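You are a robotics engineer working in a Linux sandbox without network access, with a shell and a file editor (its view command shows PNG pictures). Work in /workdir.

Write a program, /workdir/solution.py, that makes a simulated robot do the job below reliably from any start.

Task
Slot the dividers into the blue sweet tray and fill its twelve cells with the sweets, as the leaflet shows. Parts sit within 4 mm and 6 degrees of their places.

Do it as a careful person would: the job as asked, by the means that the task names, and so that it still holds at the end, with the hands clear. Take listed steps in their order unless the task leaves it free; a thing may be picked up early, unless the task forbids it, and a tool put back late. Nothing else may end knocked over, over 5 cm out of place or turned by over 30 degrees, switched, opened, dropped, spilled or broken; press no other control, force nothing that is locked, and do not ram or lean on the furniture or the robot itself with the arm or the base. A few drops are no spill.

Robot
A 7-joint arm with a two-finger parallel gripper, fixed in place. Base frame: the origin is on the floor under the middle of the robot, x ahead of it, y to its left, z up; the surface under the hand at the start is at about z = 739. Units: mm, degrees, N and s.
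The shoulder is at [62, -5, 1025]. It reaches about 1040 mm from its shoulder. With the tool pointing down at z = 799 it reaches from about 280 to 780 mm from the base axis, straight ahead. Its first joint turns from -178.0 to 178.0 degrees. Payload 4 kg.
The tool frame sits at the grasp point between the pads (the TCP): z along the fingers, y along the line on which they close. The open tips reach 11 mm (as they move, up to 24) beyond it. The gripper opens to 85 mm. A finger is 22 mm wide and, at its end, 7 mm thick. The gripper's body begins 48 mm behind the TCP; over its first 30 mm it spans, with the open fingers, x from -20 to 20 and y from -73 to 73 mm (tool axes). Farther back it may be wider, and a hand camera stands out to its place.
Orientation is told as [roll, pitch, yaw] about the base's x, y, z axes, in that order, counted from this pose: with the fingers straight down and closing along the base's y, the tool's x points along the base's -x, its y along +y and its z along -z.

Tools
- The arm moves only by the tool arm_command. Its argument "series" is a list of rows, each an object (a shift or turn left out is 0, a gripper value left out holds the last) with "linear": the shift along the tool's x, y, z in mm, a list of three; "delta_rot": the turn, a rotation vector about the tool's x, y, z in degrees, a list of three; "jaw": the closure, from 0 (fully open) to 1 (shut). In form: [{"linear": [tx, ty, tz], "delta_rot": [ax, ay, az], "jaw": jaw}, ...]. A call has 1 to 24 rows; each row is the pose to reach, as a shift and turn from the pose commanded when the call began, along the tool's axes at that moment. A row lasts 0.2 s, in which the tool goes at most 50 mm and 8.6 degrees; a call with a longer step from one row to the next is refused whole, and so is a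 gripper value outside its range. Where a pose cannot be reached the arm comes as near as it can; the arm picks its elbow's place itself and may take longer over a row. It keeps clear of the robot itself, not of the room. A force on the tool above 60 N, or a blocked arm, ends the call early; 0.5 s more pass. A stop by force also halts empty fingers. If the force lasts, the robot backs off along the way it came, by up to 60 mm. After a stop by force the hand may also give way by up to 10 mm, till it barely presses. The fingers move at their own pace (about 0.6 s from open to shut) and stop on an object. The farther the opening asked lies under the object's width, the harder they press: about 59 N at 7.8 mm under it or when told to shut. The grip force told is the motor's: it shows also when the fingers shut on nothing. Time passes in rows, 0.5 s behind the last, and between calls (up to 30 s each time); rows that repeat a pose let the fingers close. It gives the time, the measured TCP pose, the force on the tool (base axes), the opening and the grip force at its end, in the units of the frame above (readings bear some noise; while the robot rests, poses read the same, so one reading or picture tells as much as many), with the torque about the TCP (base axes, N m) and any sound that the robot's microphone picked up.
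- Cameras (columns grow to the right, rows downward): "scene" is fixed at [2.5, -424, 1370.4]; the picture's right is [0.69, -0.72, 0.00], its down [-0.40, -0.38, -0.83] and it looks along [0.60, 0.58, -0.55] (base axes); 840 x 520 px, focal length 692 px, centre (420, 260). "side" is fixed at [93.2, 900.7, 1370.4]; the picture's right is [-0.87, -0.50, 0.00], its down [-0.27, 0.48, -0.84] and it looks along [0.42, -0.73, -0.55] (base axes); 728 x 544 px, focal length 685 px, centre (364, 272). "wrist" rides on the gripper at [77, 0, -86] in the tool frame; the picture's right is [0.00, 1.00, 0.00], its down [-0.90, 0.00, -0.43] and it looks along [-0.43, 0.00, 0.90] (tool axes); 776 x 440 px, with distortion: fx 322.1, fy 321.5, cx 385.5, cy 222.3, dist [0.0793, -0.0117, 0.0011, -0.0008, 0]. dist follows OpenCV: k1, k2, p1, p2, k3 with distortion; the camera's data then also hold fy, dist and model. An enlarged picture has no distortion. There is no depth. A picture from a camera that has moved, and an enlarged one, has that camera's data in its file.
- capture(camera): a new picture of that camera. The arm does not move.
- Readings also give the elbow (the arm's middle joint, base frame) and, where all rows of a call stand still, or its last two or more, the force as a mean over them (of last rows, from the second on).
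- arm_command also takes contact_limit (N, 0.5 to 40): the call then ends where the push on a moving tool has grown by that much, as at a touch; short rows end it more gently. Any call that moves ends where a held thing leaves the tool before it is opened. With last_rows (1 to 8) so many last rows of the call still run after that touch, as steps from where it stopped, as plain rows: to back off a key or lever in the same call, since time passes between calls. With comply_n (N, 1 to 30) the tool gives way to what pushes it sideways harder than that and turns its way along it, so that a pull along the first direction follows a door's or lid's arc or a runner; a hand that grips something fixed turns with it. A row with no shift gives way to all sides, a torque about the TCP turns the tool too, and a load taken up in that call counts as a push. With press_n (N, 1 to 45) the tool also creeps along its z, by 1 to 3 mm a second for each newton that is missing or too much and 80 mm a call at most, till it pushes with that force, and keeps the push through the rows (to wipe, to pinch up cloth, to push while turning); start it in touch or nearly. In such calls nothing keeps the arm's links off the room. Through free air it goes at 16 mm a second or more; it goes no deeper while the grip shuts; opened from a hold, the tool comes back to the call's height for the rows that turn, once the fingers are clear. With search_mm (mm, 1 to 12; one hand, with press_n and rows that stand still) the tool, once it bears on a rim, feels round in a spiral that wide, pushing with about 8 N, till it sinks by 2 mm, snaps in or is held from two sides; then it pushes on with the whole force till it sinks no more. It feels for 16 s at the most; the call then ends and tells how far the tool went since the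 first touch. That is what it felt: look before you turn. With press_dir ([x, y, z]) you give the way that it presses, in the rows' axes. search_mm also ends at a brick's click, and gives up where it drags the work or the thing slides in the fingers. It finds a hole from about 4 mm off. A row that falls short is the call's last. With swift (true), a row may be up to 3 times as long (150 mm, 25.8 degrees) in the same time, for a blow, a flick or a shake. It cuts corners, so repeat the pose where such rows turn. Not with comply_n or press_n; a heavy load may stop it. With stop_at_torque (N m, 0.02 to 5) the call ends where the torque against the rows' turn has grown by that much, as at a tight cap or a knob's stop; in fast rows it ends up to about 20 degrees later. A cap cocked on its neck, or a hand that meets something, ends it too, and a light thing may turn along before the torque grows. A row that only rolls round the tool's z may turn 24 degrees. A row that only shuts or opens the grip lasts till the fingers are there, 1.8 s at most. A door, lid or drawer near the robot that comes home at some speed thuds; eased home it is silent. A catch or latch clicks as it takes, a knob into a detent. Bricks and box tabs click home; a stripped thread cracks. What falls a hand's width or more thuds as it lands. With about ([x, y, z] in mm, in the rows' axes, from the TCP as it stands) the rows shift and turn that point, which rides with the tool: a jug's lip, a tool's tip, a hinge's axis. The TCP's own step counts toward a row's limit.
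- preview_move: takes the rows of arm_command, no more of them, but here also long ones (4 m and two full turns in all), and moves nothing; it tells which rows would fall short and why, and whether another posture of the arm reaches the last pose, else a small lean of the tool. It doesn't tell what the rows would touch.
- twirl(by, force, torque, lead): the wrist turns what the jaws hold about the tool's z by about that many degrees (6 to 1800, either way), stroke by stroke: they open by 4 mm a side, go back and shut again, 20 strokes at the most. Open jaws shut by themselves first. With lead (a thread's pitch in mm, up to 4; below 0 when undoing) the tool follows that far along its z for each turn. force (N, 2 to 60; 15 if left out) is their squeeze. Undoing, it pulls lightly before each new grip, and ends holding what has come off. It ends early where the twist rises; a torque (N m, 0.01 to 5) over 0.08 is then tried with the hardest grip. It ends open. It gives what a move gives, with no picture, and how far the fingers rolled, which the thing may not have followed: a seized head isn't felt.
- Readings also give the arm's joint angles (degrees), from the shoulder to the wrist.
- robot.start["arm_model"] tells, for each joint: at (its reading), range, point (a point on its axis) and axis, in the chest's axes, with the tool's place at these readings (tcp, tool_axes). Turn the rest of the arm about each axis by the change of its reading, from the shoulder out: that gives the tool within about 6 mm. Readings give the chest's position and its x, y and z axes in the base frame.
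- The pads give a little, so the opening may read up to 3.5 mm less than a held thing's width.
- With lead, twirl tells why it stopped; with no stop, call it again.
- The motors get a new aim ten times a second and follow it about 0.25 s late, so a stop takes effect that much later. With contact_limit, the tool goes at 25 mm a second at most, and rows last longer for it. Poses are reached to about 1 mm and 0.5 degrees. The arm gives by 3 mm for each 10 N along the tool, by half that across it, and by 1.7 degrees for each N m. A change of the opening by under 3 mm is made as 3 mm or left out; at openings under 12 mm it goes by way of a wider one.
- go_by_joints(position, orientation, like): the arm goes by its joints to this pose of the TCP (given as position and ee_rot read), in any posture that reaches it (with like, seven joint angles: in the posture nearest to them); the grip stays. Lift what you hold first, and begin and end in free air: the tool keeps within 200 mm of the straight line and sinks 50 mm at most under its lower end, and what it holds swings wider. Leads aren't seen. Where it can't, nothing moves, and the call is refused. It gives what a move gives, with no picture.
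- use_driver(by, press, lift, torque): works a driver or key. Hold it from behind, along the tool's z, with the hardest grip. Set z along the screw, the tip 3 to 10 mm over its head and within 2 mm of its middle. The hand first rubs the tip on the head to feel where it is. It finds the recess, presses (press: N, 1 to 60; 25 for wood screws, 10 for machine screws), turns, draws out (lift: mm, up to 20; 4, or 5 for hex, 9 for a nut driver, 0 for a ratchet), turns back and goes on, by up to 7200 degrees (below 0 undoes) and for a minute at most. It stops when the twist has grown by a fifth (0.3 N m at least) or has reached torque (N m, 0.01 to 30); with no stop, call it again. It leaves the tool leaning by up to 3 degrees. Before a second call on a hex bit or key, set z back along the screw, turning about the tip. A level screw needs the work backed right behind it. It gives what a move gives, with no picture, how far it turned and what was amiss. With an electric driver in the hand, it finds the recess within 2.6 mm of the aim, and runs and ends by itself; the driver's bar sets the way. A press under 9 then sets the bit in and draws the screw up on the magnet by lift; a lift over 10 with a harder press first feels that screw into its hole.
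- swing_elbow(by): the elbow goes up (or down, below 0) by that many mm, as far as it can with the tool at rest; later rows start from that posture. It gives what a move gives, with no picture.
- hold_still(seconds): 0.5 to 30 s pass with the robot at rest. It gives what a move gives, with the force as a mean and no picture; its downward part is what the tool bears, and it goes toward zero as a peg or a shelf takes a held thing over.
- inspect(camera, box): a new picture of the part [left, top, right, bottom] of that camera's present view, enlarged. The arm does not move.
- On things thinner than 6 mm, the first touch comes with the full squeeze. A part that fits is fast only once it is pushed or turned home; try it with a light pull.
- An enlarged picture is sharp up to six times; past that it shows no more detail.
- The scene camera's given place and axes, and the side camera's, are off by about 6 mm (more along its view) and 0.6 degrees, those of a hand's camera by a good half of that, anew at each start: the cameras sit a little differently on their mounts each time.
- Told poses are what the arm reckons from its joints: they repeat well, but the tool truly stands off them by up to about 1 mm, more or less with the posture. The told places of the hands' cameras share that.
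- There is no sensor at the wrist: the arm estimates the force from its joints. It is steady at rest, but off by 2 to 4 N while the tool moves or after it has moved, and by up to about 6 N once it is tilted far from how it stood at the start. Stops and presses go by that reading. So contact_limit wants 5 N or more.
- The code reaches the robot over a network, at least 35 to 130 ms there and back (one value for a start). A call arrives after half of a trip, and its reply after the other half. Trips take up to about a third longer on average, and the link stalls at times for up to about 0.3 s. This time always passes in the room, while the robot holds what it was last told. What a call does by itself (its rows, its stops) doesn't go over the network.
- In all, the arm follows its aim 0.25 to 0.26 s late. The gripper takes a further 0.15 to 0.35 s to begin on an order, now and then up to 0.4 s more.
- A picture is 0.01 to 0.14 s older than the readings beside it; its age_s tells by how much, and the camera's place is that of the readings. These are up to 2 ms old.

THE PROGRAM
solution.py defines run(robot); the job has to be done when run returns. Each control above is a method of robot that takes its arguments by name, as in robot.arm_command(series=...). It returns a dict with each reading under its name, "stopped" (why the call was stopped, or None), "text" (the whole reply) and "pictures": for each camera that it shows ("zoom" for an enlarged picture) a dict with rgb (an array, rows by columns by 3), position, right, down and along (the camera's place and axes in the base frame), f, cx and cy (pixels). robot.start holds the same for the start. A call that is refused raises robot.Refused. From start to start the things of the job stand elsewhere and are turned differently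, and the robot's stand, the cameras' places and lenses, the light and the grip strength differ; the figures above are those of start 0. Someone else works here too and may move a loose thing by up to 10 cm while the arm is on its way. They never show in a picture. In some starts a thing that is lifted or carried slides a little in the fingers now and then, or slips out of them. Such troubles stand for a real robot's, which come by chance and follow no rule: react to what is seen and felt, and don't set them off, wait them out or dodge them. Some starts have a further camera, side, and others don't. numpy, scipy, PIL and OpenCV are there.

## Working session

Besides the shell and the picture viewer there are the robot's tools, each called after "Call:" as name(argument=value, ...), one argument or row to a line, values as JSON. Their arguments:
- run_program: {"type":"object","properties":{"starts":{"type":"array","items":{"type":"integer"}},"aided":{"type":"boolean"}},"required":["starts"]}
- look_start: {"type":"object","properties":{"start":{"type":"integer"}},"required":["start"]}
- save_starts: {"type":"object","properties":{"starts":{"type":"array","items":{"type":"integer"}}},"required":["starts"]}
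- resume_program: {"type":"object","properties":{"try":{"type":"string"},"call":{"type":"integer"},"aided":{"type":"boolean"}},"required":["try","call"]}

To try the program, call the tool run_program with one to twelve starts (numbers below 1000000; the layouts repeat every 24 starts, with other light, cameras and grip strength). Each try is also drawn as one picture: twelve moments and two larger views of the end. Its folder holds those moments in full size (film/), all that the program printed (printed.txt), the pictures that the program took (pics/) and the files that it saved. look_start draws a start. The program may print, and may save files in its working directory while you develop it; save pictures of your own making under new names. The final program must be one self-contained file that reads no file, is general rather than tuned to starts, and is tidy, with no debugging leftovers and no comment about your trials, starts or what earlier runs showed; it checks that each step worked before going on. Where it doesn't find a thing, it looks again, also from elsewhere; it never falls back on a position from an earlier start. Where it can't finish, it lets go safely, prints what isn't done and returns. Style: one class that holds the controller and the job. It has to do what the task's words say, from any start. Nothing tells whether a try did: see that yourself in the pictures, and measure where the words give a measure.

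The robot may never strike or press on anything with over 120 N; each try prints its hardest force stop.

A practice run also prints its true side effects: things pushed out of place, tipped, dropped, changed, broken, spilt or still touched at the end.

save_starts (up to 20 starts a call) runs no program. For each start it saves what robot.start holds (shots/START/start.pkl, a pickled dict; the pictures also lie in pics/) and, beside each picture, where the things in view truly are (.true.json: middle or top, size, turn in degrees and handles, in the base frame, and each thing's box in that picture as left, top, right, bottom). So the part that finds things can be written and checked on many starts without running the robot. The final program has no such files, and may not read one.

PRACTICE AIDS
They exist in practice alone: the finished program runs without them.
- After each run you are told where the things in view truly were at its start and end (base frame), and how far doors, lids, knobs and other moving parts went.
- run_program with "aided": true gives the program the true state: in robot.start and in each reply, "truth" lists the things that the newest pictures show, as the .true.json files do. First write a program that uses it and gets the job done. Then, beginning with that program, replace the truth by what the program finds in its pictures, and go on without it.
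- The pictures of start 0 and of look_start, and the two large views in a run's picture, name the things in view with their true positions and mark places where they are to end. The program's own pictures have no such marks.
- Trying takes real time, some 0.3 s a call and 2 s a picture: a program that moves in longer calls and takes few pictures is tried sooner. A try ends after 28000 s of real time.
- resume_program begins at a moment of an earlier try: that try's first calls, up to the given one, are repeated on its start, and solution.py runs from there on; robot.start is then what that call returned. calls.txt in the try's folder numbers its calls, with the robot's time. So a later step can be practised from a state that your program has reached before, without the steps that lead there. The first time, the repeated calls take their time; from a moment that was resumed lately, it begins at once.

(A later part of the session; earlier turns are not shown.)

```bash
cd /workdir && sed -n 521,960p dev/main.py
```

```text
        rays = views[0]["eye"] - lines[0]
        ends = lines[0] + levels * rays / rays[:, 2:]
        points = np.linspace(ends[:, 0], ends[:, 1], 24, axis=1)
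        yield ends[sum(edge_strength(view, points, np.cross(ends[:, :1] - ends[:, 1:], points - view["eye"]))
                       for view in views[1:]).argmax()]
        aside = (lines - lines[0, 0]) @ np.cross(UP, lines[0, 1] - lines[0, 0]) / length
        lines = lines[(np.abs(aside).max(1) > 12) | (np.abs(aside.mean(1)) > 3)]


def plate_axes(plates):
    """Length, height and thickness directions of loose dividers given as [x, y, z, heading, pitch, roll]."""
    return np.moveaxis(Rotation.from_euler("ZYX", plates[..., 3:], degrees=True).as_matrix(), -1, 0)


def plate_outline(plate, length):
    spots = np.array(list(product(np.linspace(-length / 2, length / 2, 40), (-PLATE_HEIGHT / 2, 0, PLATE_HEIGHT / 2))))
    return plate[:3] + spots @ plate_axes(plate)[:2]


def plate_scores(views, plates, length):
    """How well outline, plain face and notches of each of these loose dividers show in the views."""
    centre, (along, down, normal) = plates[:, None, :3], plate_axes(plates)[:, :, None]
    spine = np.linspace(4 - length / 2, length / 2 - 4, 22)[:, None] * along
    corners = centre + np.array([[14], [14], [-14], [-14]]) * down + np.array([[1.2], [-1.2], [1.2], [-1.2]]) * normal
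    notches = centre + np.array(NOTCHES[length]) @ np.concatenate([along, down], 1)
    total = 0
    for view in views:
        across = np.cross(along, centre - view["eye"])
        aside = ((corners - centre) * across).sum(-1, keepdims=True)
        left, right = (np.take_along_axis(corners, (side * aside).argmax(1)[:, None], 1) for side in (-1, 1))
        end = left + np.linspace(0.1, 0.9, 5)[:, None] * (right - left)
        face = sample(view, np.concatenate([end[:, 1:2] + spine, end[:, 3:4] + spine], 1))
        total += sum(edge_strength(view, corner + spine, across) for corner in (left, right))
        total += 0.4 * sum(edge_strength(view, end + side * length / 2 * along, along) for side in (-1, 1))
        total += 0.5 * np.minimum(*(difference(sample(view, notches), sample(view, notches + side * along)) for side in (-6, 6))).mean(1)
        total -= difference(face, np.roll(face, 27, 1)).mean(1) + (blueness(face) > 0.12).mean(1)
    return total / len(views)


def fit_plate(views, plate, length):
    """The score and the pose of the loose divider that fits best near a guess, or farther along its length."""
    spread = np.random.default_rng(0).normal(size=(16, 150, 6)) * [2.0, 2.0, 2.0, 0.8, 1.0, 8.0]
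    for count, offsets in enumerate(spread):
        plates = plate + 0.87 ** count * offsets
        plate = plates[plate_scores(views, plates, length).argsort()[-8:]].mean(0)
        if count % 6 == 3:
            plates = plate + [[*shift * plate_axes(plate)[0], 0, 0, flip] for shift in range(-70, 71, 2) for flip in (0, 180)]
            scores = plate_scores(views, plates, length)
            plate = plates[scores.argmax()]
    return scores.max(), plate


def unaccounted(plates, tops):
    """Which of these loose dividers share no edge with the standing ones, whose top edges are given as points."""
    along, down, _ = plate_axes(plates)
    edges = np.array([[plates[:, :3] + side * down + shift * along for shift in (-50, 50)] for side in (-14, 14)])
    return cKDTree(tops).query(edges)[0].max(1).min(0) > 4.5


def spot_plate(views, centre, length, tops):
    """The pose of the likeliest loose divider round a point, or None."""
    guesses = []
    for start, end in spot_edges(views, centre, length):
        shifts, rolls, sides = np.array(list(product(range(-12, 13, 3), range(0, 360, 6), (-14, 14))), float).T
        plates = np.zeros((len(rolls), 6))
        plates[:, 3:5] = bearing(end - start), np.degrees(np.arctan2(start[2] - end[2], apart(start, end)))
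        plates[:, 5] = rolls
        along, down, _ = plate_axes(plates)
        plates[:, :3] = (start + end) / 2 + shifts[:, None] * along + sides[:, None] * down
        lowest = plates[:, 2] - 14 * np.abs(down[:, 2]) - 70 * np.abs(along[:, 2])
        plates = plates[unaccounted(plates, tops) & (lowest > centre[2] - 24)]
        if len(plates):
            scores = plate_scores(views, plates, length)
            guesses.append((scores.max(), plates[scores.argmax()]))
    fits = [fit_plate(views, plate, length) for _, plate in sorted(guesses, key=lambda guess: -guess[0])[:5]]
    return max((fit for fit in fits if unaccounted(fit[1][None], tops)), key=lambda fit: fit[0], default=(0, None))[1]


# ---------------------------------------------------------------- finding the sweets

def spot_sweets(view, centre, half, kinds=MARKS, hidden=2, step=1.25):
    """(score, kind, point) of all that looks like a sweet on a level patch, best first."""
    points = grid(centre, 0.0, (half, half), step)
    size, pad = len(points), int(30 / step)
    image = np.log(sample(view, grid(centre, 0.0, (half + pad * step,) * 2, step)) + 8)
    image = cv2.GaussianBlur(image, (3, 3), 0.8 / step)

    def ring(channel, radius):
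        if radius is None:
            return 0
        shifts = pad + np.round(radius / step * unit(np.arange(0, 360, 22.5))[:, :2]).astype(int)
        return np.stack([channel[i:i + size, j:j + size] for i, j in shifts], -1)

    found = []
    for kind in kinds:
        marks = []
        for colour, radius, other, least, full in kinds[kind]:
            channel = image @ np.float32(colour)
            contrast = np.sort(ring(channel, radius) - ring(channel, other), -1)
            mark = (contrast[..., 1:6].mean(-1) - least) / (full - least)
            marks.append(np.where(np.isnan(contrast[..., -1 - hidden]), 0, mark))
        score = np.minimum(np.min(marks, 0), 1) + 0.1 * marks[0]
        peaks = (score > 0.2) & (score == ndimage.maximum_filter(score, int(30 / step)))
        found += [(float(value), kind, point) for value, point in zip(score[peaks], points[peaks])]
    return sorted(found, key=lambda sweet: -sweet[0])


def fit_round(view, centre, kind):
    """Middle, radius, roughness and turn of a round sweet's outline on the level of centre."""
    colour, radius, _ = OUTLINES[kind]
    spokes, order = unit(np.arange(0, 360, 2.5)), 2 if kind == "drop" else 1
    for reach in (4.5, 2.0):
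        radii = radius + np.arange(-reach - 2, reach + 2, 0.2)
        channel = np.log(sample(view, centre + spokes[:, None] * radii[:, None]) + 25) @ np.float32(colour)
        channel -= channel[:, :1]
        fall = -ndimage.gaussian_filter1d(channel, 3, order=order, truncate=3.3)[:, 10:-10]
        seen = ~np.isnan(fall).any(1)
        if seen.sum() < 30:
            return centre, radius, np.inf, 0.0
        found = radii[10 + fall[seen].argmax(1)] - radius
        design = np.c_[spokes[seen, :2], np.ones(seen.sum())]
        fit = least_squares(lambda x: design @ x - found, np.zeros(3), loss="cauchy", f_scale=0.8)
        centre, radius = centre + [*fit.x[:2], 0], radius + fit.x[2]
    return centre, radius, np.median(np.abs(fit.fun)), 0.0


def tint(rgb):
    light = np.log(rgb + 25)
    return light - light.mean(-1, keepdims=True)


def fit_square(view, centre, turn=None):
    """Middle, half width, roughness and turn of a square's top, from the edges whose sides are hidden."""
    spots = np.arange(-12, 12.1)
    own = np.median(tint(np.nan_to_num(sample(view, grid(centre, 0.0, (8, 8), 2.0)))), (0, 1))

    def edges(turn, reach):
        normals = unit(turn + 90.0 * np.arange(4))
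        normals = normals[normals @ (view["eye"] - centre) < SQUARE_HALF + 2]
        offsets = np.arange(-reach - 2, reach + 2, 0.2)
        out = (SQUARE_HALF + offsets)[:, None] * normals[:, None, None]
        rgb = sample(view, centre + out + spots[:, None, None] * np.cross(UP, normals)[:, None, None])
        unlike = np.linalg.norm(tint(rgb) - own, axis=-1)
        change = ndimage.gaussian_filter(rgb, (0, 1, 3, 0), order=(0, 0, 1, 0), mode="nearest", truncate=2.5)
        weight = np.minimum(unlike[..., 20:] / 0.08, 1) / (1 + (unlike[..., :-20] / 0.25) ** 4)
        weight *= unlike[..., 20:].max(-1, keepdims=True) > 0
        return normals, offsets[10:-10], np.nan_to_num(np.linalg.norm(change, axis=-1)[..., 10:-10] * weight)

    if turn is None:
        turn = max(np.arange(0, 90, 4.0), key=lambda turn: np.sqrt(edges(turn, 6)[2]).mean(1).max(1).mean())
    for reach in (6.0, 2.0):
        normals, offsets, rise = edges(turn, reach)
        seen = (rise.max(2) > 0.2 * np.percentile(rise.max(2), 80)).ravel()
        if seen.sum() < 18:
            return centre, SQUARE_HALF, np.inf, turn
        design = np.c_[np.repeat(normals[:, :2], len(spots), 0), np.tile(-np.radians(spots), len(normals)), np.ones(len(seen))]
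        found = offsets[rise.argmax(2)].ravel()
        fit = least_squares(lambda x: np.r_[(design @ x - found)[seen], x * [0.1, 0.1, 0.1, 1]], np.zeros(4),
                            loss="soft_l1", f_scale=0.3)
        centre, turn = centre + [*fit.x[:2], 0], turn + fit.x[2]
    return centre, SQUARE_HALF + fit.x[3], np.median(np.abs(fit.fun)), turn


def measure(view, kind, foot, turn=None):
    """Foot and turn of the upright sweet within a few mm of a foot, or None."""
    _, radius, height = OUTLINES[kind]
    centre = foot + height * UP
    centre, size, roughness, turn = fit_square(view, centre, turn) if kind == "square" else fit_round(view, centre, kind)
    if roughness > 0.7 or abs(size / radius - 1) > 0.09 or apart(centre, foot) > 8:
        return None
    return centre - height * UP, turn


def locate(view, kind, foot, on_table=True):
    """Foot and turn of the upright sweet within 15 mm of a foot, or None."""
    marks = MARKS[kind][1:] if kind == "square" and not on_table else MARKS[kind]
    spots = spot_sweets(view, foot + 20 * UP, 15, {kind: marks}, 4, 1.0)
    return measure(view, kind, spots[0][2] - 20 * UP) if spots else None


def off_colour(kind, rgb):
    """How unlike a sweet's case, and its topping, these colours are, from 0 to 1."""
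    shade = np.log(rgb + 25) @ np.float32([BRIGHT, PALE, PINK]).T
    return [np.nan_to_num(np.minimum(np.abs(shade - np.clip(shade, *limits)) @ (3, 5, 10), 1)) for limits in SHADES[kind]]


def mosaic(views, points):
    """The median colour of points in those views that see them from above."""
    rgb = np.array([sample(view, points) for view in views])
    rgb[np.array([apart(points, view["eye"]) > 300 for view in views])] = np.nan
    return np.take_along_axis(np.sort(rgb, 0), (~np.isnan(rgb)).sum(0, keepdims=True) // 2, 0)[0]


def spot_arrivals(earlier, later, kind, centre):
    """Points where a sweet may lie that the earlier views lack; the clear and central ones first."""
    points = grid(centre, 0.0, (480, 480), 2.5)
    before, rgb = mosaic(earlier, points), mosaic(later, points)
    ring = np.round(12 * unit(np.arange(0, 360, 30.0))[:, :2]).astype(int)
    contrast = np.sort(difference(rgb, np.array([np.roll(rgb, step, (0, 1)) for step in ring])), 0)[1]
    score = np.minimum(difference(rgb, before), contrast) * (1 - np.minimum(*off_colour(kind, rgb)))
    score = cv2.blur(score * ~np.isnan(rgb[..., 0]), (11, 11))
    peaks = (score > 0.3) & (score == ndimage.maximum_filter(score, 17))
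    return points[peaks][np.argsort(apart(points[peaks], centre) / 3000 - score[peaks])]


@cache
def shape(kind, count=160):
    """Corners of a sweet about its middle; points on its skin, their normals, and which are topping."""
    spokes, middle = unit(np.arange(45, 405, 90 if kind == "square" else 22.5)), HEIGHT[kind] / 2
    corners = np.vstack([radius * spokes + (height - middle) * UP for radius, height in PROFILES[kind]])
    planes, levels = ConvexHull(corners).equations, np.linspace(-0.995, 0.995, count)[:, None]
    rays = levels * UP + np.sqrt(1 - levels ** 2) * unit(137.5 * np.arange(count))
    nearness = rays @ planes[:, :3].T / -planes[:, 3]
    skin = rays / nearness.max(1, keepdims=True)
    topping = (skin[:, 2] + middle > 17) & ((apart(skin, UP) < 16) | (kind == "square"))
    return corners, skin, planes[nearness.argmax(1), :3], topping


def body_scores(views, kind, centres, turns, blur):
    """How well the outline and the colours of a sweet show in the views at each of these poses."""
    corners, skin, normals = (part @ turns.inv().as_matrix() for part in shape(kind)[:3])
    spokes, centres = unit(np.arange(0, 360, 9.0))[:, :2], centres[:, None]
    total = 0
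    for view in views:
        sight = view["eye"] - centres.mean((0, 1))
        across = spokes @ np.linalg.svd(sight[None])[2][1:]
        support = (corners @ across.T).max(1)
        reach = 1 / (spokes @ spokes.T / support[:, None]).max(2, keepdims=True)
        inside, outside = (sample(view, centres + (reach + side * blur) * across) for side in (-1, 1))
        rgb = sample(view, centres + skin)
        weight = np.maximum(normals @ sight / np.linalg.norm(sight) - 0.1, 0) * ~np.isnan(rgb[..., 0]) + 1e-6
        case, topping = off_colour(kind, rgb)
        total += difference(inside, outside).mean(1) - 0.7 * np.average(np.where(shape(kind)[3], topping, case), 1, weight)
    return total / len(views)


def oddness(kind, centres, turns, floor, others):
    """A penalty for poses in which a sweet is inside the floor or other sweets, floats, or stands on an edge."""
    corners = shape(kind)[0] @ turns.inv().as_matrix()
    stance, weight = -corners[..., 2].min(1), np.exp(-corners[..., 2:] / 2)
    gap, support = centres[:, 2] - stance - floor, (corners * weight).sum(1) / weight.sum(1)
    overlaps = [-1 - gap] + [24 - np.linalg.norm(centres - foot - 13 * UP, axis=1) for foot in others]
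    return (0.03 * np.maximum(overlaps, 0).sum(0) + 0.012 * np.clip(gap, 0, 6)
            + 0.006 * apart(support, UP) + 0.004 * (stance - 16))


def fit_body(views, kind, foot, others, seed):
    """Score, middle and turn of the sweet that lies anyhow near a point of the floor, bred from random poses."""
    random, flips = np.random.default_rng(seed), Rotation.create_group("O")
    centres = foot + random.uniform((-28, -28, 10), (28, 28, 50), (6000, 3))
    turns = Rotation.random(len(centres), random)
    for scale in np.geomspace(4, 0.4, 24):
        scores = body_scores(views, kind, centres, turns, max(scale, 1.3)) - oddness(kind, centres, turns, foot[2], others)
        best = scores.max(), centres[scores.argmax()], turns[scores.argmax()]
        parents = random.choice(scores.argsort()[-int(20 * scale):], 500)
        steps = random.normal(size=(2, 500, 3)) * random.uniform(0, scale, (500, 1))
        flip = np.where(random.random(500) < 0.3, random.integers(24, size=500), flips.magnitude().argmin())
        centres, turns = centres[parents] + steps[0], turns[parents] * Rotation.from_rotvec(0.1 * steps[1]) * flips[flip]
    return best


# ---------------------------------------------------------------- the controller and the job

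class TrayFiller:
    def __init__(self, robot):
        self.robot = robot
        self.reading = robot.start
        self.aim = self.hand()
        self.pose = pose_of(*self.hand())
        self.opening = WIDE_OPEN
        self.mount = np.zeros(6)
        self.tray = None
        self.side = 1
        self.rack = None
        self.slot = len(RACK)
        self.slotted = []
        self.sweets = []
        self.clutter = np.zeros((0, 3))
        self.held = None
        self.load = None
        self.tried = []
        self.searched = []
        self.surveys = []
        self.filled = {}

    # ------------------------------------------------------------ moving

    def hand(self):
        """Measured position and axes of the tool."""
        turn = Rotation.from_euler("xyz", self.reading["ee_rot"], degrees=True)
        return np.array(self.reading["position"], float), turn.as_matrix() * [-1, 1, -1]

    def move(self, *route, opening=None, stride=36.0, touch=None):
        """Takes the hand along the route; False if it was stopped or fell short."""
        poses = steps([self.pose, *route], stride) + [route[-1]] * (1 if opening is None else 4)
        options = {} if touch is None else {"contact_limit": touch}
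        jaw = {} if opening is None else {"jaw": 1 - opening / WIDE_OPEN}
        self.opening = self.opening if opening is None else opening
        for first in range(0, len(poses), 24):
            (origin, axes), part = self.aim, poses[first:first + 24]
            rows = [{"linear": ((pose[:3] - origin) @ axes).tolist(), **jaw,
                     "delta_rot": Rotation.from_matrix(axes.T @ tool_axes(*pose[3:])).as_rotvec(degrees=True).tolist()}
                    for pose in part]
            self.reading = self.robot.arm_command(series=rows, **options)
            if self.arrived(part[-1]):
                continue
            if "left the tool" not in (self.reading["stopped"] or "") or (self.held and not self.holding()):
                return False
            reached = np.linalg.norm(np.array(part) - self.pose, axis=1).argmin()
            return self.move(*poses[min(first + reached + 1, len(poses) - 1):], stride=stride + 9, touch=touch)
        return True

    def arrived(self, pose):
        """Keeps track of the commanded pose, from which the next rows count."""
        (position, axes), wanted = self.hand(), tool_axes(*pose[3:])
        miss, twist = position - pose[:3], Rotation.from_matrix(axes @ wanted.T).as_rotvec()
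        if self.reading["stopped"] or np.linalg.norm(miss) > 4 or np.linalg.norm(twist) > 0.04:
            self.aim, self.pose = self.hand(), pose_of(*self.hand())
            return False
        self.aim, self.pose = (pose[:3] + 0.3 * miss, Rotation.from_rotvec(0.2 * twist).as_matrix() @ wanted), pose
        return True

    def grip(self, opening):
        self.opening = opening = min(opening, WIDE_OPEN)
        for _ in range(2):
            self.reading = self.robot.arm_command(series=[{"jaw": 1 - opening / WIDE_OPEN}])
            if not self.reading["stopped"]:
                return
            self.arrived(self.pose)

    def rise(self, height, **options):
        """Lifts the fingertips straight up to a height over the table."""
        corner = np.array([11, self.opening / 2 + 7, tip_reach(self.opening)])
        tips = self.pose[2] - np.abs(tool_axes(*self.pose[3:])[2]) @ corner - self.tray[2]
        return tips > height - 3 or self.move(shifted(self.pose, (height - tips) * UP), **options)

    def take_posture(self, out):
        """Brings the arm, elbow up and camera outward, to a pose well above the table."""
        pose = np.r_[SHOULDER + 430 * unit(out) + 20 * UP, out, 0, 0]
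        turn = Rotation.from_matrix(tool_axes(out, 0) * [-1, 1, -1]).as_euler("xyz", degrees=True)
        try:
            self.reading = self.robot.go_by_joints(position=pose[:3].tolist(), orientation=turn.tolist(),
                                                   like=[out, 15, 0, 90, 0, 75, 0])
            self.arrived(pose)
        except self.robot.Refused:
            wrist_turn = self.reading["joint angles"][6]
            self.pose[3] = out + wrist_turn + wrap(self.pose[3] - out - wrist_turn)
            self.move(pose)

    def travel(self, goal, opening=None):
        """Moves through free air round all that is tall; False if a held thing was lost."""
        tall = self.clutter[self.clutter[:, 2] > self.tray[2] + 36]
        widest, held = max(self.opening, opening or 0), self.held
        if abs(self.reading["joint angles"][2]) > 45 and not held:
            self.reading = self.robot.swing_elbow(by=200)
            self.arrived(self.pose)

        def room(poses):
            return min(clearance(pose, widest, tall, self.load) for pose in poses)

        for _ in range(2):
            enough = min(20, room([self.pose, goal]) - 2)
            shifts = [up * UP - back * unit(self.tray[3]) for up in (0, 50, 120) for back in (0, 60, 130)]
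            routes = [[goal]] + [[into_reach(shifted(pose, shift)) for pose in (self.pose, goal)] + [goal]
                                 for shift in shifts[1:]]
            route = routes[0]
            if room(steps([self.pose, goal], 20)) < enough:
                route = max(routes, key=lambda route: min(room(steps([self.pose, *route], 20)), enough))
            if self.move(*route, opening=opening, stride=24 if held else 36):
                return True
            if held and not self.held:
                return False
            self.move(into_reach(shifted(self.pose, 120 * UP - 80 * unit(self.tray[3])), 40))
            self.take_posture(bearing(goal[:3] - SHOULDER))
        raise RuntimeError("the arm does not get to where it has to work")

    # ------------------------------------------------------------ looking

    def view_of(self, picture):
        view = make_view(picture, self.mount)
        blank_hand(view, *self.hand(), self.reading["opening"], 1.0 if self.mount.any() else 6.0)
        return view

    def look(self):
        return self.view_of(self.robot.capture(camera="wrist")["pictures"]["wrist"])

    def look_from(self, eye, heading, lean=25.0):
        opening = WIDE_OPEN if self.opening < WIDE_OPEN and not self.held else None
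        while lean > 0 and wrist_bend(pose_at(eye, heading, lean, CAMERA)) < LEAST_BEND + 5:
            lean -= 1
        self.travel(into_reach(pose_at(eye, heading, lean, CAMERA)), opening)
        return self.look()

    def look_down(self, point, heading, aside=0 * UP):
        """A close view of a point, from as nearly straight above it, or a spot aside, as reach and room allow."""
        options = []
        for turn, lean, back in product((0, -30, 30, -60, 60), (5, 15, 25, 35, 45), (0, 35, 70)):
            pose = into_reach(pose_at(point + aside + 205 * UP - back * unit(self.tray[3]), heading + turn, lean, CAMERA))
            eye = pose[:3] + tool_axes(*pose[3:]) @ CAMERA
            askew = abs(pose[4] - 22 - 0.28 * (point - eye) @ unit(pose[3]))
            options.append((apart(eye, point + aside) + 0.2 * (abs(turn) + askew) + 5 * max(askew - 19, 0) + strain(pose), pose))
        self.travel(cheapest(options, lambda pose: 3 * crowding(clearance(pose, WIDE_OPEN, self.clutter) - 10))[1], WIDE_OPEN)
        return self.look()

    def in_tray(self, right, ahead, up):
        return self.tray[:3] + right * unit(self.tray[3] - 90) + ahead * unit(self.tray[3]) + up * UP

    def tray_coordinates(self, points):
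        return (points - self.tray[:3]) @ np.array([unit(self.tray[3] - 90), unit(self.tray[3]), UP]).T

    def find_tray(self):
        """Finds the tray and returns a view from straight above it."""
        def guesses():
            if self.tray is not None:
                yield self.tray
            for camera in self.robot.start["pictures"]:
                yield spot_tray(make_view(self.robot.capture(camera=camera)["pictures"][camera]), table)
            for out in (0.0, 35.0, 70.0, -35.0):
                yield np.r_[(SHOULDER + 580 * unit(out))[:2], table, out]

        table = self.tray[2] if self.mount.any() else ROUGH_TABLE
        for guess in guesses():
            if guess is not None and self.tray is None:
                self.take_posture(bearing(guess[:3] - SHOULDER))
            for _ in range(3):
                if guess is None:
                    break
                self.tray = guess
                view = self.look_from(self.in_tray(0, -50, 320), guess[3])
                guess = spot_tray(view, table)
                fit = fit_tray(view, self.tray if guess is None else guess, 14, not self.mount.any())
                if fit and len(set(fit[2])) == 4 and apart(fit[0], self.tray) < 25:
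                    self.tray = fit[0]
                    return view
        raise RuntimeError("the tray was not found")

    def calibrate(self):
        """Measures the tray, the table's height and how the wrist camera sits on its mount."""
        views = [self.find_tray()]
        side = self.side = 1 if wrap(bearing(self.tray[:3] - SHOULDER) - self.tray[3]) > 0 else -1
```

```bash
cd /workdir && sed -n 961,1360p dev/main.py
```

```text
        for eye, turn, lean in (((-30 * side, -40, 320), -90 * side, 25), ((0, 45, 260), 0, 5),
                                ((90 * side, -30, 260), 90 * side, 42), ((30 * side, -40, 320), 90 * side, 25)):
            views.append(self.look_from(self.in_tray(*eye), self.tray[3] + turn, lean))
        fits = [fit_tray(view, self.tray, 14, True) for view in views]
        if sum(fit is not None for fit in fits) < 5:
            return False
        self.tray, self.mount = solve_mount(views, fits)
        return True

    def track_tray(self, view):
        """Follows the tray in a close view; False if it had to be looked for from above."""
        fit = fit_tray(view, self.tray, 8)
        if fit is None:
            self.find_tray()
            return False
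        self.tray = np.r_[fit[0][:2], self.tray[2], fit[0][3]]
        return True

    # ------------------------------------------------------------ dividers

    def sight_divider(self, slot):
        """Middle of the top edge of the divider in a slot of the rack and the heading along it, or None."""
        top, heading = self.in_rack(slot), self.rack[3] + 90 * self.side
        view = self.look_from(top + (RACK[slot] - 5) * UP - 6 * unit(heading), heading)
        return fit_divider(view, top, heading, RACK[slot])

    def track_rack(self, slot):
        """Follows the rack by the divider in a slot; False if that is not seen."""
        found = self.sight_divider(slot)
        if found:
            self.rack[3] = found[1] - 90 * self.side
            self.rack[:3] += found[0] - self.in_rack(slot)
        return found is not None

    def in_rack(self, slot):
        return self.rack[:3] + RACK_PITCH * (slot - 2) * unit(self.rack[3])

    def find_rack(self):
        for attempt, right in enumerate((0, 0, -60, 60, 0)):
            if attempt or self.rack is None:
                centre = self.in_tray(right, -205, RACK_TOP)
                view = self.look_from(centre + 290 * UP - 15 * (1 + attempt) * unit(self.tray[3]), self.tray[3], 20)
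                self.rack = spot_rack(view, centre, self.tray[3], range(self.slot + 1))
            if self.rack is not None and self.track_rack(self.slot):
                return
        raise RuntimeError("a divider was not found in the rack")

    def back_in_rack(self, slot):
        """Whether a divider that has fallen stands in its slot again, as seen from two sides."""
        found = self.sight_divider(slot)
        if found is None:
            return False
        view = self.look_from(found[0] + 230 * UP + 75 * unit(self.rack[3]), self.rack[3], 5)
        top, heading, share = fit_edge(view, *found, RACK[slot])
        return share > 0.6 and apart(top, found[0]) < 1.3 and abs(heading - found[1]) < 0.6

    def take_divider(self, lean):
        """Lifts a divider out of the rack."""
        for _ in range(4):
            self.find_rack()
            pose = pose_at(self.in_rack(self.slot), self.rack[3] + 90 * self.side, lean, edge_in_hand(lean))
            self.travel(shifted(pose, 35 * UP), opening=16)
            if self.move(pose, touch=8) and self.pinch_divider(0, edge_in_hand(lean)):
                self.move(shifted(pose, 45 * UP), stride=12)
                return
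            self.release(16)
        raise RuntimeError("a divider could not be taken from the rack")

    def pinch_divider(self, opening, load):
        self.grip(opening)
        self.held, self.load = "divider", load
        return self.holding()

    def insert_divider(self, length, place, turn, lean, sweep):
        """Dips the held divider's leading end in, slides it to the wall, levels it and seats it."""
        def pose(shift, height, dip=0.0):
            heading = self.tray[3] + turn
            corner = length / 2 * unit(heading) - PLATE_HEIGHT * UP
            spot = self.load + corner @ tool_axes(heading, lean)
            point = self.in_tray(*CELL * np.array(place), height) + (length / 2 + shift) * unit(heading)
            return pose_at(point, heading, lean - np.degrees(dip / length), spot)

        for _ in range(2):
            camera_ahead = tool_axes(0, lean)[0] @ (CAMERA - self.load)
            if not self.travel(into_reach(pose(length / 2 - 8 - 1.5 * lean - camera_ahead, 50), -5)):
                return False
            if self.track_tray(self.look()):
                break
        if not self.move(pose(-sweep, 38, 12)):
            return False
        self.move(pose(-sweep, 25, 12), pose(sweep - 0.5, 25, 12), stride=3, touch=6)
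        reached = (self.pose - pose(0, 25, 12))[:3]
        if reached[2] > 2.5 or not self.held:
            return False
        shift = reached @ unit(self.tray[3] + turn)
        self.move(pose(shift, 23), pose(shift - 1, 19), pose(shift - 1, TRAY_FLOOR - 2), stride=3, touch=14)
        position, axes = self.hand()
        return self.held and (position + axes @ self.load)[2] - self.tray[2] < GRID_TOP + 7

    def press_home(self, top, heading, lean):
        """Presses on a divider's top edge with one of the shut pads; returns how far it stands above that point."""
        pose = pose_at(top, heading, lean, np.array([-9 * np.sign(lean), 3.5, tip_reach(0)]))
        self.travel(shifted(pose, 18 * UP), opening=0)
        self.move(shifted(pose, -3 * UP), touch=10, stride=4)
        proud = self.hand()[0][2] - pose[2]
        self.rise(50)
        return proud

    def divider_seated(self, view, length, place):
        top = self.in_tray(*CELL * np.array(place), TRAY_FLOOR + PLATE_HEIGHT)
        direction = self.tray[3] + 90 * (length == LONG)
        centre, found, share = fit_edge(view, top, direction, length)
        return share > 0.5 and apart(centre, top) < 2 and abs(found - direction) < 1.5

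    def let_go_of_divider(self):
        """Opens and lifts the hand; False if the divider clung to a pad and is in the hand again."""
        load = self.load
        self.release(16)
        return not self.pinch_divider(0, load)

    def slot_divider(self, length, place):
        top, turn = self.place_of(place, GRID_TOP), 90.0 * self.side * (length == LONG)
        lean = min(range(0, 31, 2), key=lambda lean: beyond_reach(
            pose_at(top + 25 * UP + 8 * unit(bearing(top - SHOULDER)), self.tray[3] + turn, lean - 4, np.zeros(3))))
        self.slot -= 1
        self.take_divider(lean)
        for _ in range(5):
            if not self.held:
                self.retrieve_divider(length, lean)
            for sweep in (2.0, 5.0):
                if self.held and self.insert_divider(length, place, turn, lean, sweep) and self.let_go_of_divider():
                    top = self.place_of(place, GRID_TOP) - 15 * (length == LONG) * unit(self.tray[3] + turn)
                    if self.press_home(top, self.tray[3] + turn, lean) < 3 and self.divider_seated(self.find_tray(), length, place):
                        self.slotted.append((length, place))
                        return
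                self.rise(62, stride=10)
            if self.held:
                self.load = self.load - PLATE_HEIGHT * tool_axes(0, lean)[2]
                self.lay_on_tray(0, lean, 25)
        raise RuntimeError("a divider does not go into its slots")

    # ------------------------------------------------------------ a divider that has fallen

    def standing_edges(self):
        """Points along the top edges of the dividers that stand in the rack and in the tray."""
        edges = [row(self.in_rack(slot), self.rack[3] + 90, RACK[slot]) for slot in range(self.slot)]
        return np.vstack(edges + [row(self.place_of(place, GRID_TOP), self.tray[3] + 90 * (length == LONG), length)
                                  for length, place in self.slotted])

    def look_round(self, point, heading, height):
        """Three views of a point from different sides."""
        right, ahead = unit(heading - 90), unit(heading)
        right *= np.sign(right @ (SHOULDER - point))
        return [self.look_from(point + height * (UP + aside * right + beyond * ahead), heading, 20 - 50 * beyond)
                for aside, beyond in ((0, 0), (0.2, 0.35), (0.2, -0.35))]

    def find_plate(self, length, guess):
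        """The pose of the loose divider: near a guess, else where a search finds it."""
        def guesses():
            yield guess
            for right, ahead in ((0, -150), (0, -30), (130, -130), (-130, -130)):
                centre = self.in_tray(right, ahead, 20)
                yield spot_plate(self.look_round(centre, self.tray[3], 290), centre, length, self.standing_edges())

        self.find_tray()
        for plate in guesses():
            if plate is not None:
                out = bearing(plate[:3] - SHOULDER)
                score, plate = fit_plate(self.look_round(plate[:3], out + wrap(plate[3] + 90 - out, 180), 220), plate, length)
                if score > 1.35 and unaccounted(plate[None], self.standing_edges()):
                    return plate
        raise RuntimeError("a divider that has fallen was not found")

    def surroundings(self, outline):
        """Points on all that stands round a fallen thing, and on the floors under it."""
        def on_rack(shift, half, height):
            centre = np.r_[self.rack[:2], self.tray[2] + height] + shift * unit(self.rack[3] + 90)
            return grid(centre, self.rack[3], half, 4.25).reshape(-1, 3)

        base = on_rack(0, RACK_HALF, RACK_FLOOR)
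        combs = [on_rack(end * (RACK_HALF[0] - COMB_WIDTH / 2), (COMB_WIDTH / 2, RACK_HALF[1]), COMB_TOP) for end in (-1, 1)]
        known = np.vstack([base, self.standing_edges(), outline])
        self.clutter = self.clutter[cKDTree(known[:, :2]).query(self.clutter[:, :2])[0] > 20]
        things = [self.obstacles(None), *combs, base - 4 * UP, self.standing_edges(), self.standing_edges() - 12 * UP,
                  frame(self.in_tray(0, 0, 15), self.tray[3], TRAY_HALF - 3)]
        turn = Rotation.from_euler("z", self.tray[3], degrees=True)
        things += [self.place_of(cell, TRAY_FLOOR + HEIGHT[kind] / 2) + turn.apply(shape(kind)[1])
                   for kind in FILLING for cell in FILLING[kind] if cell in self.filled]
        floors = [base, grid(self.in_tray(0, 0, TRAY_FLOOR), self.tray[3], TRAY_HALF, 5.0),
                  grid(np.r_[outline.mean(0)[:2], self.tray[2]], 0.0, (140, 140), 5.0)]
        return np.vstack(things), np.vstack([floor.reshape(-1, 3) for floor in floors])

    def off_centre(self, shift):
        """The cost of holding a divider so far ahead of its middle while it is put across the tray."""
        pose = pose_at(self.in_tray(0, CROSSWISE + shift, GRID_TOP + 35), self.tray[3], 0, np.zeros(3))
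        return 5 * beyond_reach(pose) + 0.15 * abs(shift)

    def plan_face_grasp(self, plate, length, points):
        """The cost, pose and opening for taking a loose divider by its faces, which tips it up on its far edge."""
        along, down, _ = plate_axes(plate)
        options = []
        for end, tilt in product((-1, 1), np.linspace(-57, 57, 13)):
            _, across, ahead = tool_axes(*pose_along(plate[:3], end * along, np.zeros(3), tilt)[3:]).T
            away = down * np.sign(down @ ahead)
            tip = np.degrees(np.arcsin(away @ across))
            if abs(tip) < 5 or (abs(tip) < 39 and ahead[2] < away[2]):
                spot = np.array([0, -np.clip(tip / 15, -2, 2), 12 + PLATE_HEIGHT * (away @ ahead)])
                for shift in np.arange(10 - length / 2, length / 2 - 9, 10):
                    pose = pose_along(plate[:3] + shift * end * along + PLATE_HEIGHT / 2 * away, end * along, spot, tilt)
                    cost = strain(pose) + 0.2 * abs(tip) + 0.1 * abs(tilt) + self.off_centre(shift) + 12 * (down @ ahead < 0)
                    options.append((cost, (pose, 13 + 2 * PLATE_HEIGHT * abs(away @ across))))
        return cheapest(options, lambda grasp: pinching(
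            min(clearance(shifted(grasp[0], -back * tool_axes(*grasp[0][3:])[:, 2]), grasp[1], points) for back in (0, 16))))

    def plan_edge_grasp(self, plate, length, points):
        """The cost, pose and opening for taking a loose divider that lies about flat by its edges."""
        along, down, _ = plate_axes(plate)
        depth, opening = PLATE_HEIGHT / 2 * abs(down[2]) + 4, PLATE_HEIGHT * np.hypot(*down[:2]) + 7
        options = []
        for end, shift in product((-1, 1), np.linspace(10 - length / 2, length / 2 - 10, 15)) if abs(down[2]) < 0.6 else ():
            pose = pose_along(plate[:3] + shift * end * along, end * along, np.array([0, 0, tip_reach(opening) - depth]))
            reversed_ = end * self.side * np.cross(along, down)[2] < 0
            options.append((0.2 * strain(pose) + 5 * beyond_reach(pose) + self.off_centre(shift) + 25 * reversed_, (pose, opening)))
        return cheapest(options, lambda grasp: pinching(min(clearance(grasp[0], opening - shut, points) for shut in (0, 9))))

    def plan_push(self, plate, length, things, floors):
        """The first and last pose of the shut fingers that push a loose divider lengthwise till an end is free."""
        along, down, _ = plate_axes(plate)
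        out, nearest = bearing(plate[:3] - SHOULDER), cKDTree(things)
        options = []
        for ahead, way in product((along, -along), (26, 40, 55)):
            moved = shifted(plate, way * ahead)
            room = nearest.query(np.linspace(plate, moved, 9)[:, :3] + length / 2 * ahead)[0].min()
            cost = 0.3 * way + 40 * (room < 7) + min(self.plan_edge_grasp(moved, length, things)[0],
                                                     self.plan_face_grasp(moved, length, np.vstack([things, floors]))[0])
            for aside in (0, -4, 4):
                point = plate[:3] - (length / 2 + 13) * ahead + aside * down - 3 * UP
                first = pose_at(point, out + wrap(plate[3] + 90 - out, 180), 0, np.array([0, 0, tip_reach(0)]))
                options.append((cost + strain(first), (first, shifted(first, (way + 6) * ahead))))
        return cheapest(options, lambda poses: pinching(min(clearance(pose, 0, things) for pose in np.linspace(*poses, 5))))[1]

    def take_by_faces(self, plate, pose, opening):
        """Lifts a loose divider by its faces; False if it is not in the hand afterward."""
        axes = tool_axes(*pose[3:])
        before = shifted(pose, -16 * axes[:, 2])
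        self.travel(into_reach(shifted(before, 75 * UP)), opening=opening)
        self.move(shifted(before, 35 * UP), before, pose, touch=9, stride=5)
        foot = np.array([(plate[:3] - self.pose[:3]) @ axes[:, 0], 0, PLATE_HEIGHT + 10])
        return (np.linalg.norm((self.pose - pose)[:3]) < 6 and self.pinch_divider(0, foot) and self.reading["opening"] < 4
                and self.move(into_reach(shifted(self.pose, 50 * UP), -5), stride=12))

    def regrip(self, lean):
        """Stands the held divider across the tray and takes it anew, as out of the rack; False if it was lost."""
        stand = self.in_tray(CELL / 2 * self.side, CROSSWISE, GRID_TOP)
        pose = pose_at(stand, self.tray[3], 0, self.load)
        if not self.travel(shifted(pose, 20 * UP)):
            return False
        self.move(pose, touch=6, stride=4)
        self.held = self.load = None
        self.grip(13)
        pose = pose_at(stand + PLATE_HEIGHT * UP, self.tray[3], lean, edge_in_hand(lean))
        return self.move(pose, stride=8) and self.pinch_divider(0, edge_in_hand(lean)) and self.rise(62, stride=12)

    def take_by_edges(self, plate, pose, opening):
        """Lifts a loose divider by its edges; False if it is not in the hand afterward, or not alone."""
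        self.travel(into_reach(shifted(pose, 45 * UP), -5), opening=opening)
        self.move(pose, touch=6, stride=4)
        middle = (plate[:3] - self.pose[:3]) @ tool_axes(*pose[3:])
        return (self.pinch_divider(opening - 9.5, middle) and self.reading["opening"] < PLATE_HEIGHT + 1.4
                and self.move(into_reach(shifted(pose, 50 * UP), -5), stride=12))

    def lay_on_tray(self, aside, lean, roll):
        """Lays the held divider flat across the tray, where a finger gets under it; returns its pose or None."""
        pose = pose_at(self.in_tray(aside * self.side, CROSSWISE, GRID_TOP + 2), self.tray[3], lean, self.load, roll * self.side)
        if not self.travel(into_reach(shifted(pose, 25 * UP), -5)):
            return None
        self.move(pose, touch=7, stride=4)
        self.release(50)
        return np.r_[self.in_tray(PLATE_HEIGHT / 2 * self.side, CROSSWISE, GRID_TOP + 1), self.tray[3], 0, 0]

    def push(self, first, last):
        self.travel(into_reach(shifted(first, 45 * UP), -5), opening=0)
        self.move(first, touch=6, stride=4)
        self.move(self.pose + last - first, touch=8, stride=4)

    def retrieve_divider(self, length, lean):
        """Picks up a divider that has fallen, so that it hangs upright in the hand."""
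        self.rise(50)
        if self.back_in_rack(self.slot):
            self.take_divider(lean)
            return
        self.survey()
        guess = None
        for _ in range(12):
            if self.slot:
                self.track_rack(0)
            plate, guess = self.find_plate(length, guess), None
            things, floors = self.surroundings(plate_outline(plate, length))
            face_cost, faces = self.plan_face_grasp(plate, length, np.vstack([things, floors]))
            edge_cost, edges = self.plan_edge_grasp(plate, length, things)
            if min(face_cost, edge_cost) > NO_ROOM:
                self.push(*self.plan_push(plate, length, things, floors))
                guess = plate
            elif face_cost > min(edge_cost + 25, NO_ROOM):
                if self.take_by_edges(plate, *edges):
                    guess = self.lay_on_tray(PLATE_HEIGHT / 2, 0, 0)
            elif self.take_by_faces(plate, *faces):
                if plate_axes(plate)[1] @ self.hand()[1][:, 2] < 0:
                    guess = self.lay_on_tray(PLATE_HEIGHT, 0, -25)
                elif self.regrip(lean):
                    return
            self.release(max(self.opening + 9, 16) if self.held else self.opening)
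        raise RuntimeError("a divider that has fallen could not be picked up")

    # ------------------------------------------------------------ sweets

    def survey(self):
        """Maps the loose sweets and all else that stands on the table."""
        self.rise(60)
        sightings, cloud, views = [], [], []
        right, ahead = unit(self.tray[3] - 90), unit(self.tray[3])
        for side, depth, lean in ((1, -200, 10), (1, 0, 33), (-1, 0, 33), (-1, -200, 10)):
            pose = into_reach(pose_at(self.in_tray(250 * side, depth, 360), self.tray[3], lean, CAMERA), 45)
            for shift in (-55 * side * right, 0 * UP, (45 if depth else -45) * ahead):
                self.travel(shifted(pose, shift), WIDE_OPEN if self.opening < WIDE_OPEN else None)
                views.append(self.look())
                sightings += spot_sweets(views[-1], np.r_[views[-1]["eye"][:2], self.tray[2] + 20], 220)
            points, eye = relief([views[-2], views[-3], views[-1]], self.tray[2], self.tray[3]), views[-2]["eye"]
            behind = eye + (points - eye) * (eye[2] - self.tray[2] - TRAY_HEIGHT) / (eye[2] - points[:, 2:])
            cloud.append(points[~self.over_tray(behind, 6)])
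        self.surveys[1:], self.sweets = [views], []
        for score, kind, point in sorted(sightings, key=lambda sighting: (sighting[1] == "square") - sighting[0]):
            alike = [other for _, sort, other in sightings if sort == kind and apart(other, point) < 12]
            if score > 0.45 and len(alike) > 1:
                self.note_sweet(kind, np.median(alike, 0) - 20 * UP)
        self.map_clutter(np.vstack(cloud))

    def map_clutter(self, cloud):
        """Keeps the points that are on neither tray nor sweets, filled in downward and up the leaflets."""
        cloud = cloud[(cKDTree(cloud).query_ball_point(cloud, 10, return_length=True) > 20) & ~self.over_tray(cloud, 6)]
        for sweet in self.sweets:
            cloud = cloud[apart(cloud, sweet["foot"]) > 31]
        cloud[:, 2] = np.maximum(cloud[:, 2] - self.tray[2], 8)
        leaflets = cloud[cloud[:, 2] > np.where(self.tray_coordinates(cloud)[:, 1] > 100, 60, 100)]
        cloud = np.vstack([cloud] + [leaflets + up * (UP + 0.45 * unit(self.tray[3])) for up in range(20, 200, 20)])
        cloud = np.unique(np.round(cloud / 4), axis=0) * 4
        cloud = np.vstack([cloud - down * UP for down in (0, 15, 30, 45)])
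        cloud = cloud[(cloud[:, 2] > 0) & (cloud[:, 2] < 300)]
        self.clutter = cloud[np.unique(np.round(cloud / 7), axis=0, return_index=True)[1]] + self.tray[2] * UP

    def vacant(self, kind):
        return [cell for cell in FILLING[kind] if cell not in self.filled]

    def missing(self, kind):
        return len(self.vacant(kind)) > sum(sweet["kind"] == kind for sweet in self.sweets)

    def note_sweet(self, kind, foot):
        if self.missing(kind) and not self.over_tray(foot) and all(apart(sweet["foot"], foot) > 25 for sweet in self.sweets):
            self.sweets.append({"kind": kind, "foot": foot, "turn": 0.0})

    def over_tray(self, points, margin=0.0):
        return (np.abs(self.tray_coordinates(points)[..., :2]) < TRAY_HALF + margin).all(-1)

    def obstacles(self, sweet):
        """Points on all that the hand has to miss as it takes this sweet."""
        points = [self.clutter]
        for height in (8, 20, 31):
            points.append(frame(self.in_tray(0, 0, height), self.tray[3], TRAY_HALF))
            points += [other["foot"] + height * UP + 23 * unit(np.arange(0, 360, 15.0))
                       for other in self.sweets if other is not sweet]
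        return np.vstack(points)

    def place_of(self, cell, height=TRAY_FLOOR):
        return self.in_tray(*CELL * np.array(cell), height)

    def cell_pose(self, cell, turn, lean, foot):
        """The pose that holds a sweet over its place, as deep in the cell as the fingers go."""
        pose = pose_at(self.place_of(cell), self.tray[3] + turn, lean, foot)
        shoulder = np.array([-7.4 * np.sign(lean), 0, tip_reach(40) - THIN_TIP])
        pose[2] = pose_at(self.place_of(cell, GRID_TOP + 1.5), 0, lean, shoulder)[2]
        return pose

    def plan_placing(self, kind, cell, lean, heading=None):
        """The cost of the best way into a cell at this lean, and its turn against the tray."""
        options = []
        for turn in (0, -90, 90) if kind == "square" else (-45, 45, -135, 135):
            pose = self.cell_pose(cell, turn, lean, foot_in_hand(kind, lean))
            swing = 0 if heading is None else abs(pose[3] - heading)
            options.append((strain(pose) + crowding(clearance(pose, LET_GO[kind], self.clutter)) + 0.06 * swing, turn))
        return min(options)

    def plan_grasp(self, sweet, cell):
        """The pose that takes a sweet with most room, if possible so that it can go on to the cell."""
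        kind, foot = sweet["kind"], sweet["foot"]
        points, out = self.obstacles(sweet), bearing(foot - SHOULDER)
        points = points[apart(points, foot) < 300]
        options = []
        for lean in range(-10, 56, 5):
            spot, placing = foot_in_hand(kind, lean), min(self.plan_placing(kind, cell, lean)[0], RELAY_COST)
            for heading in out + np.arange(-90, 91, 15.0) + wrap(sweet["turn"] - out, 15):
```

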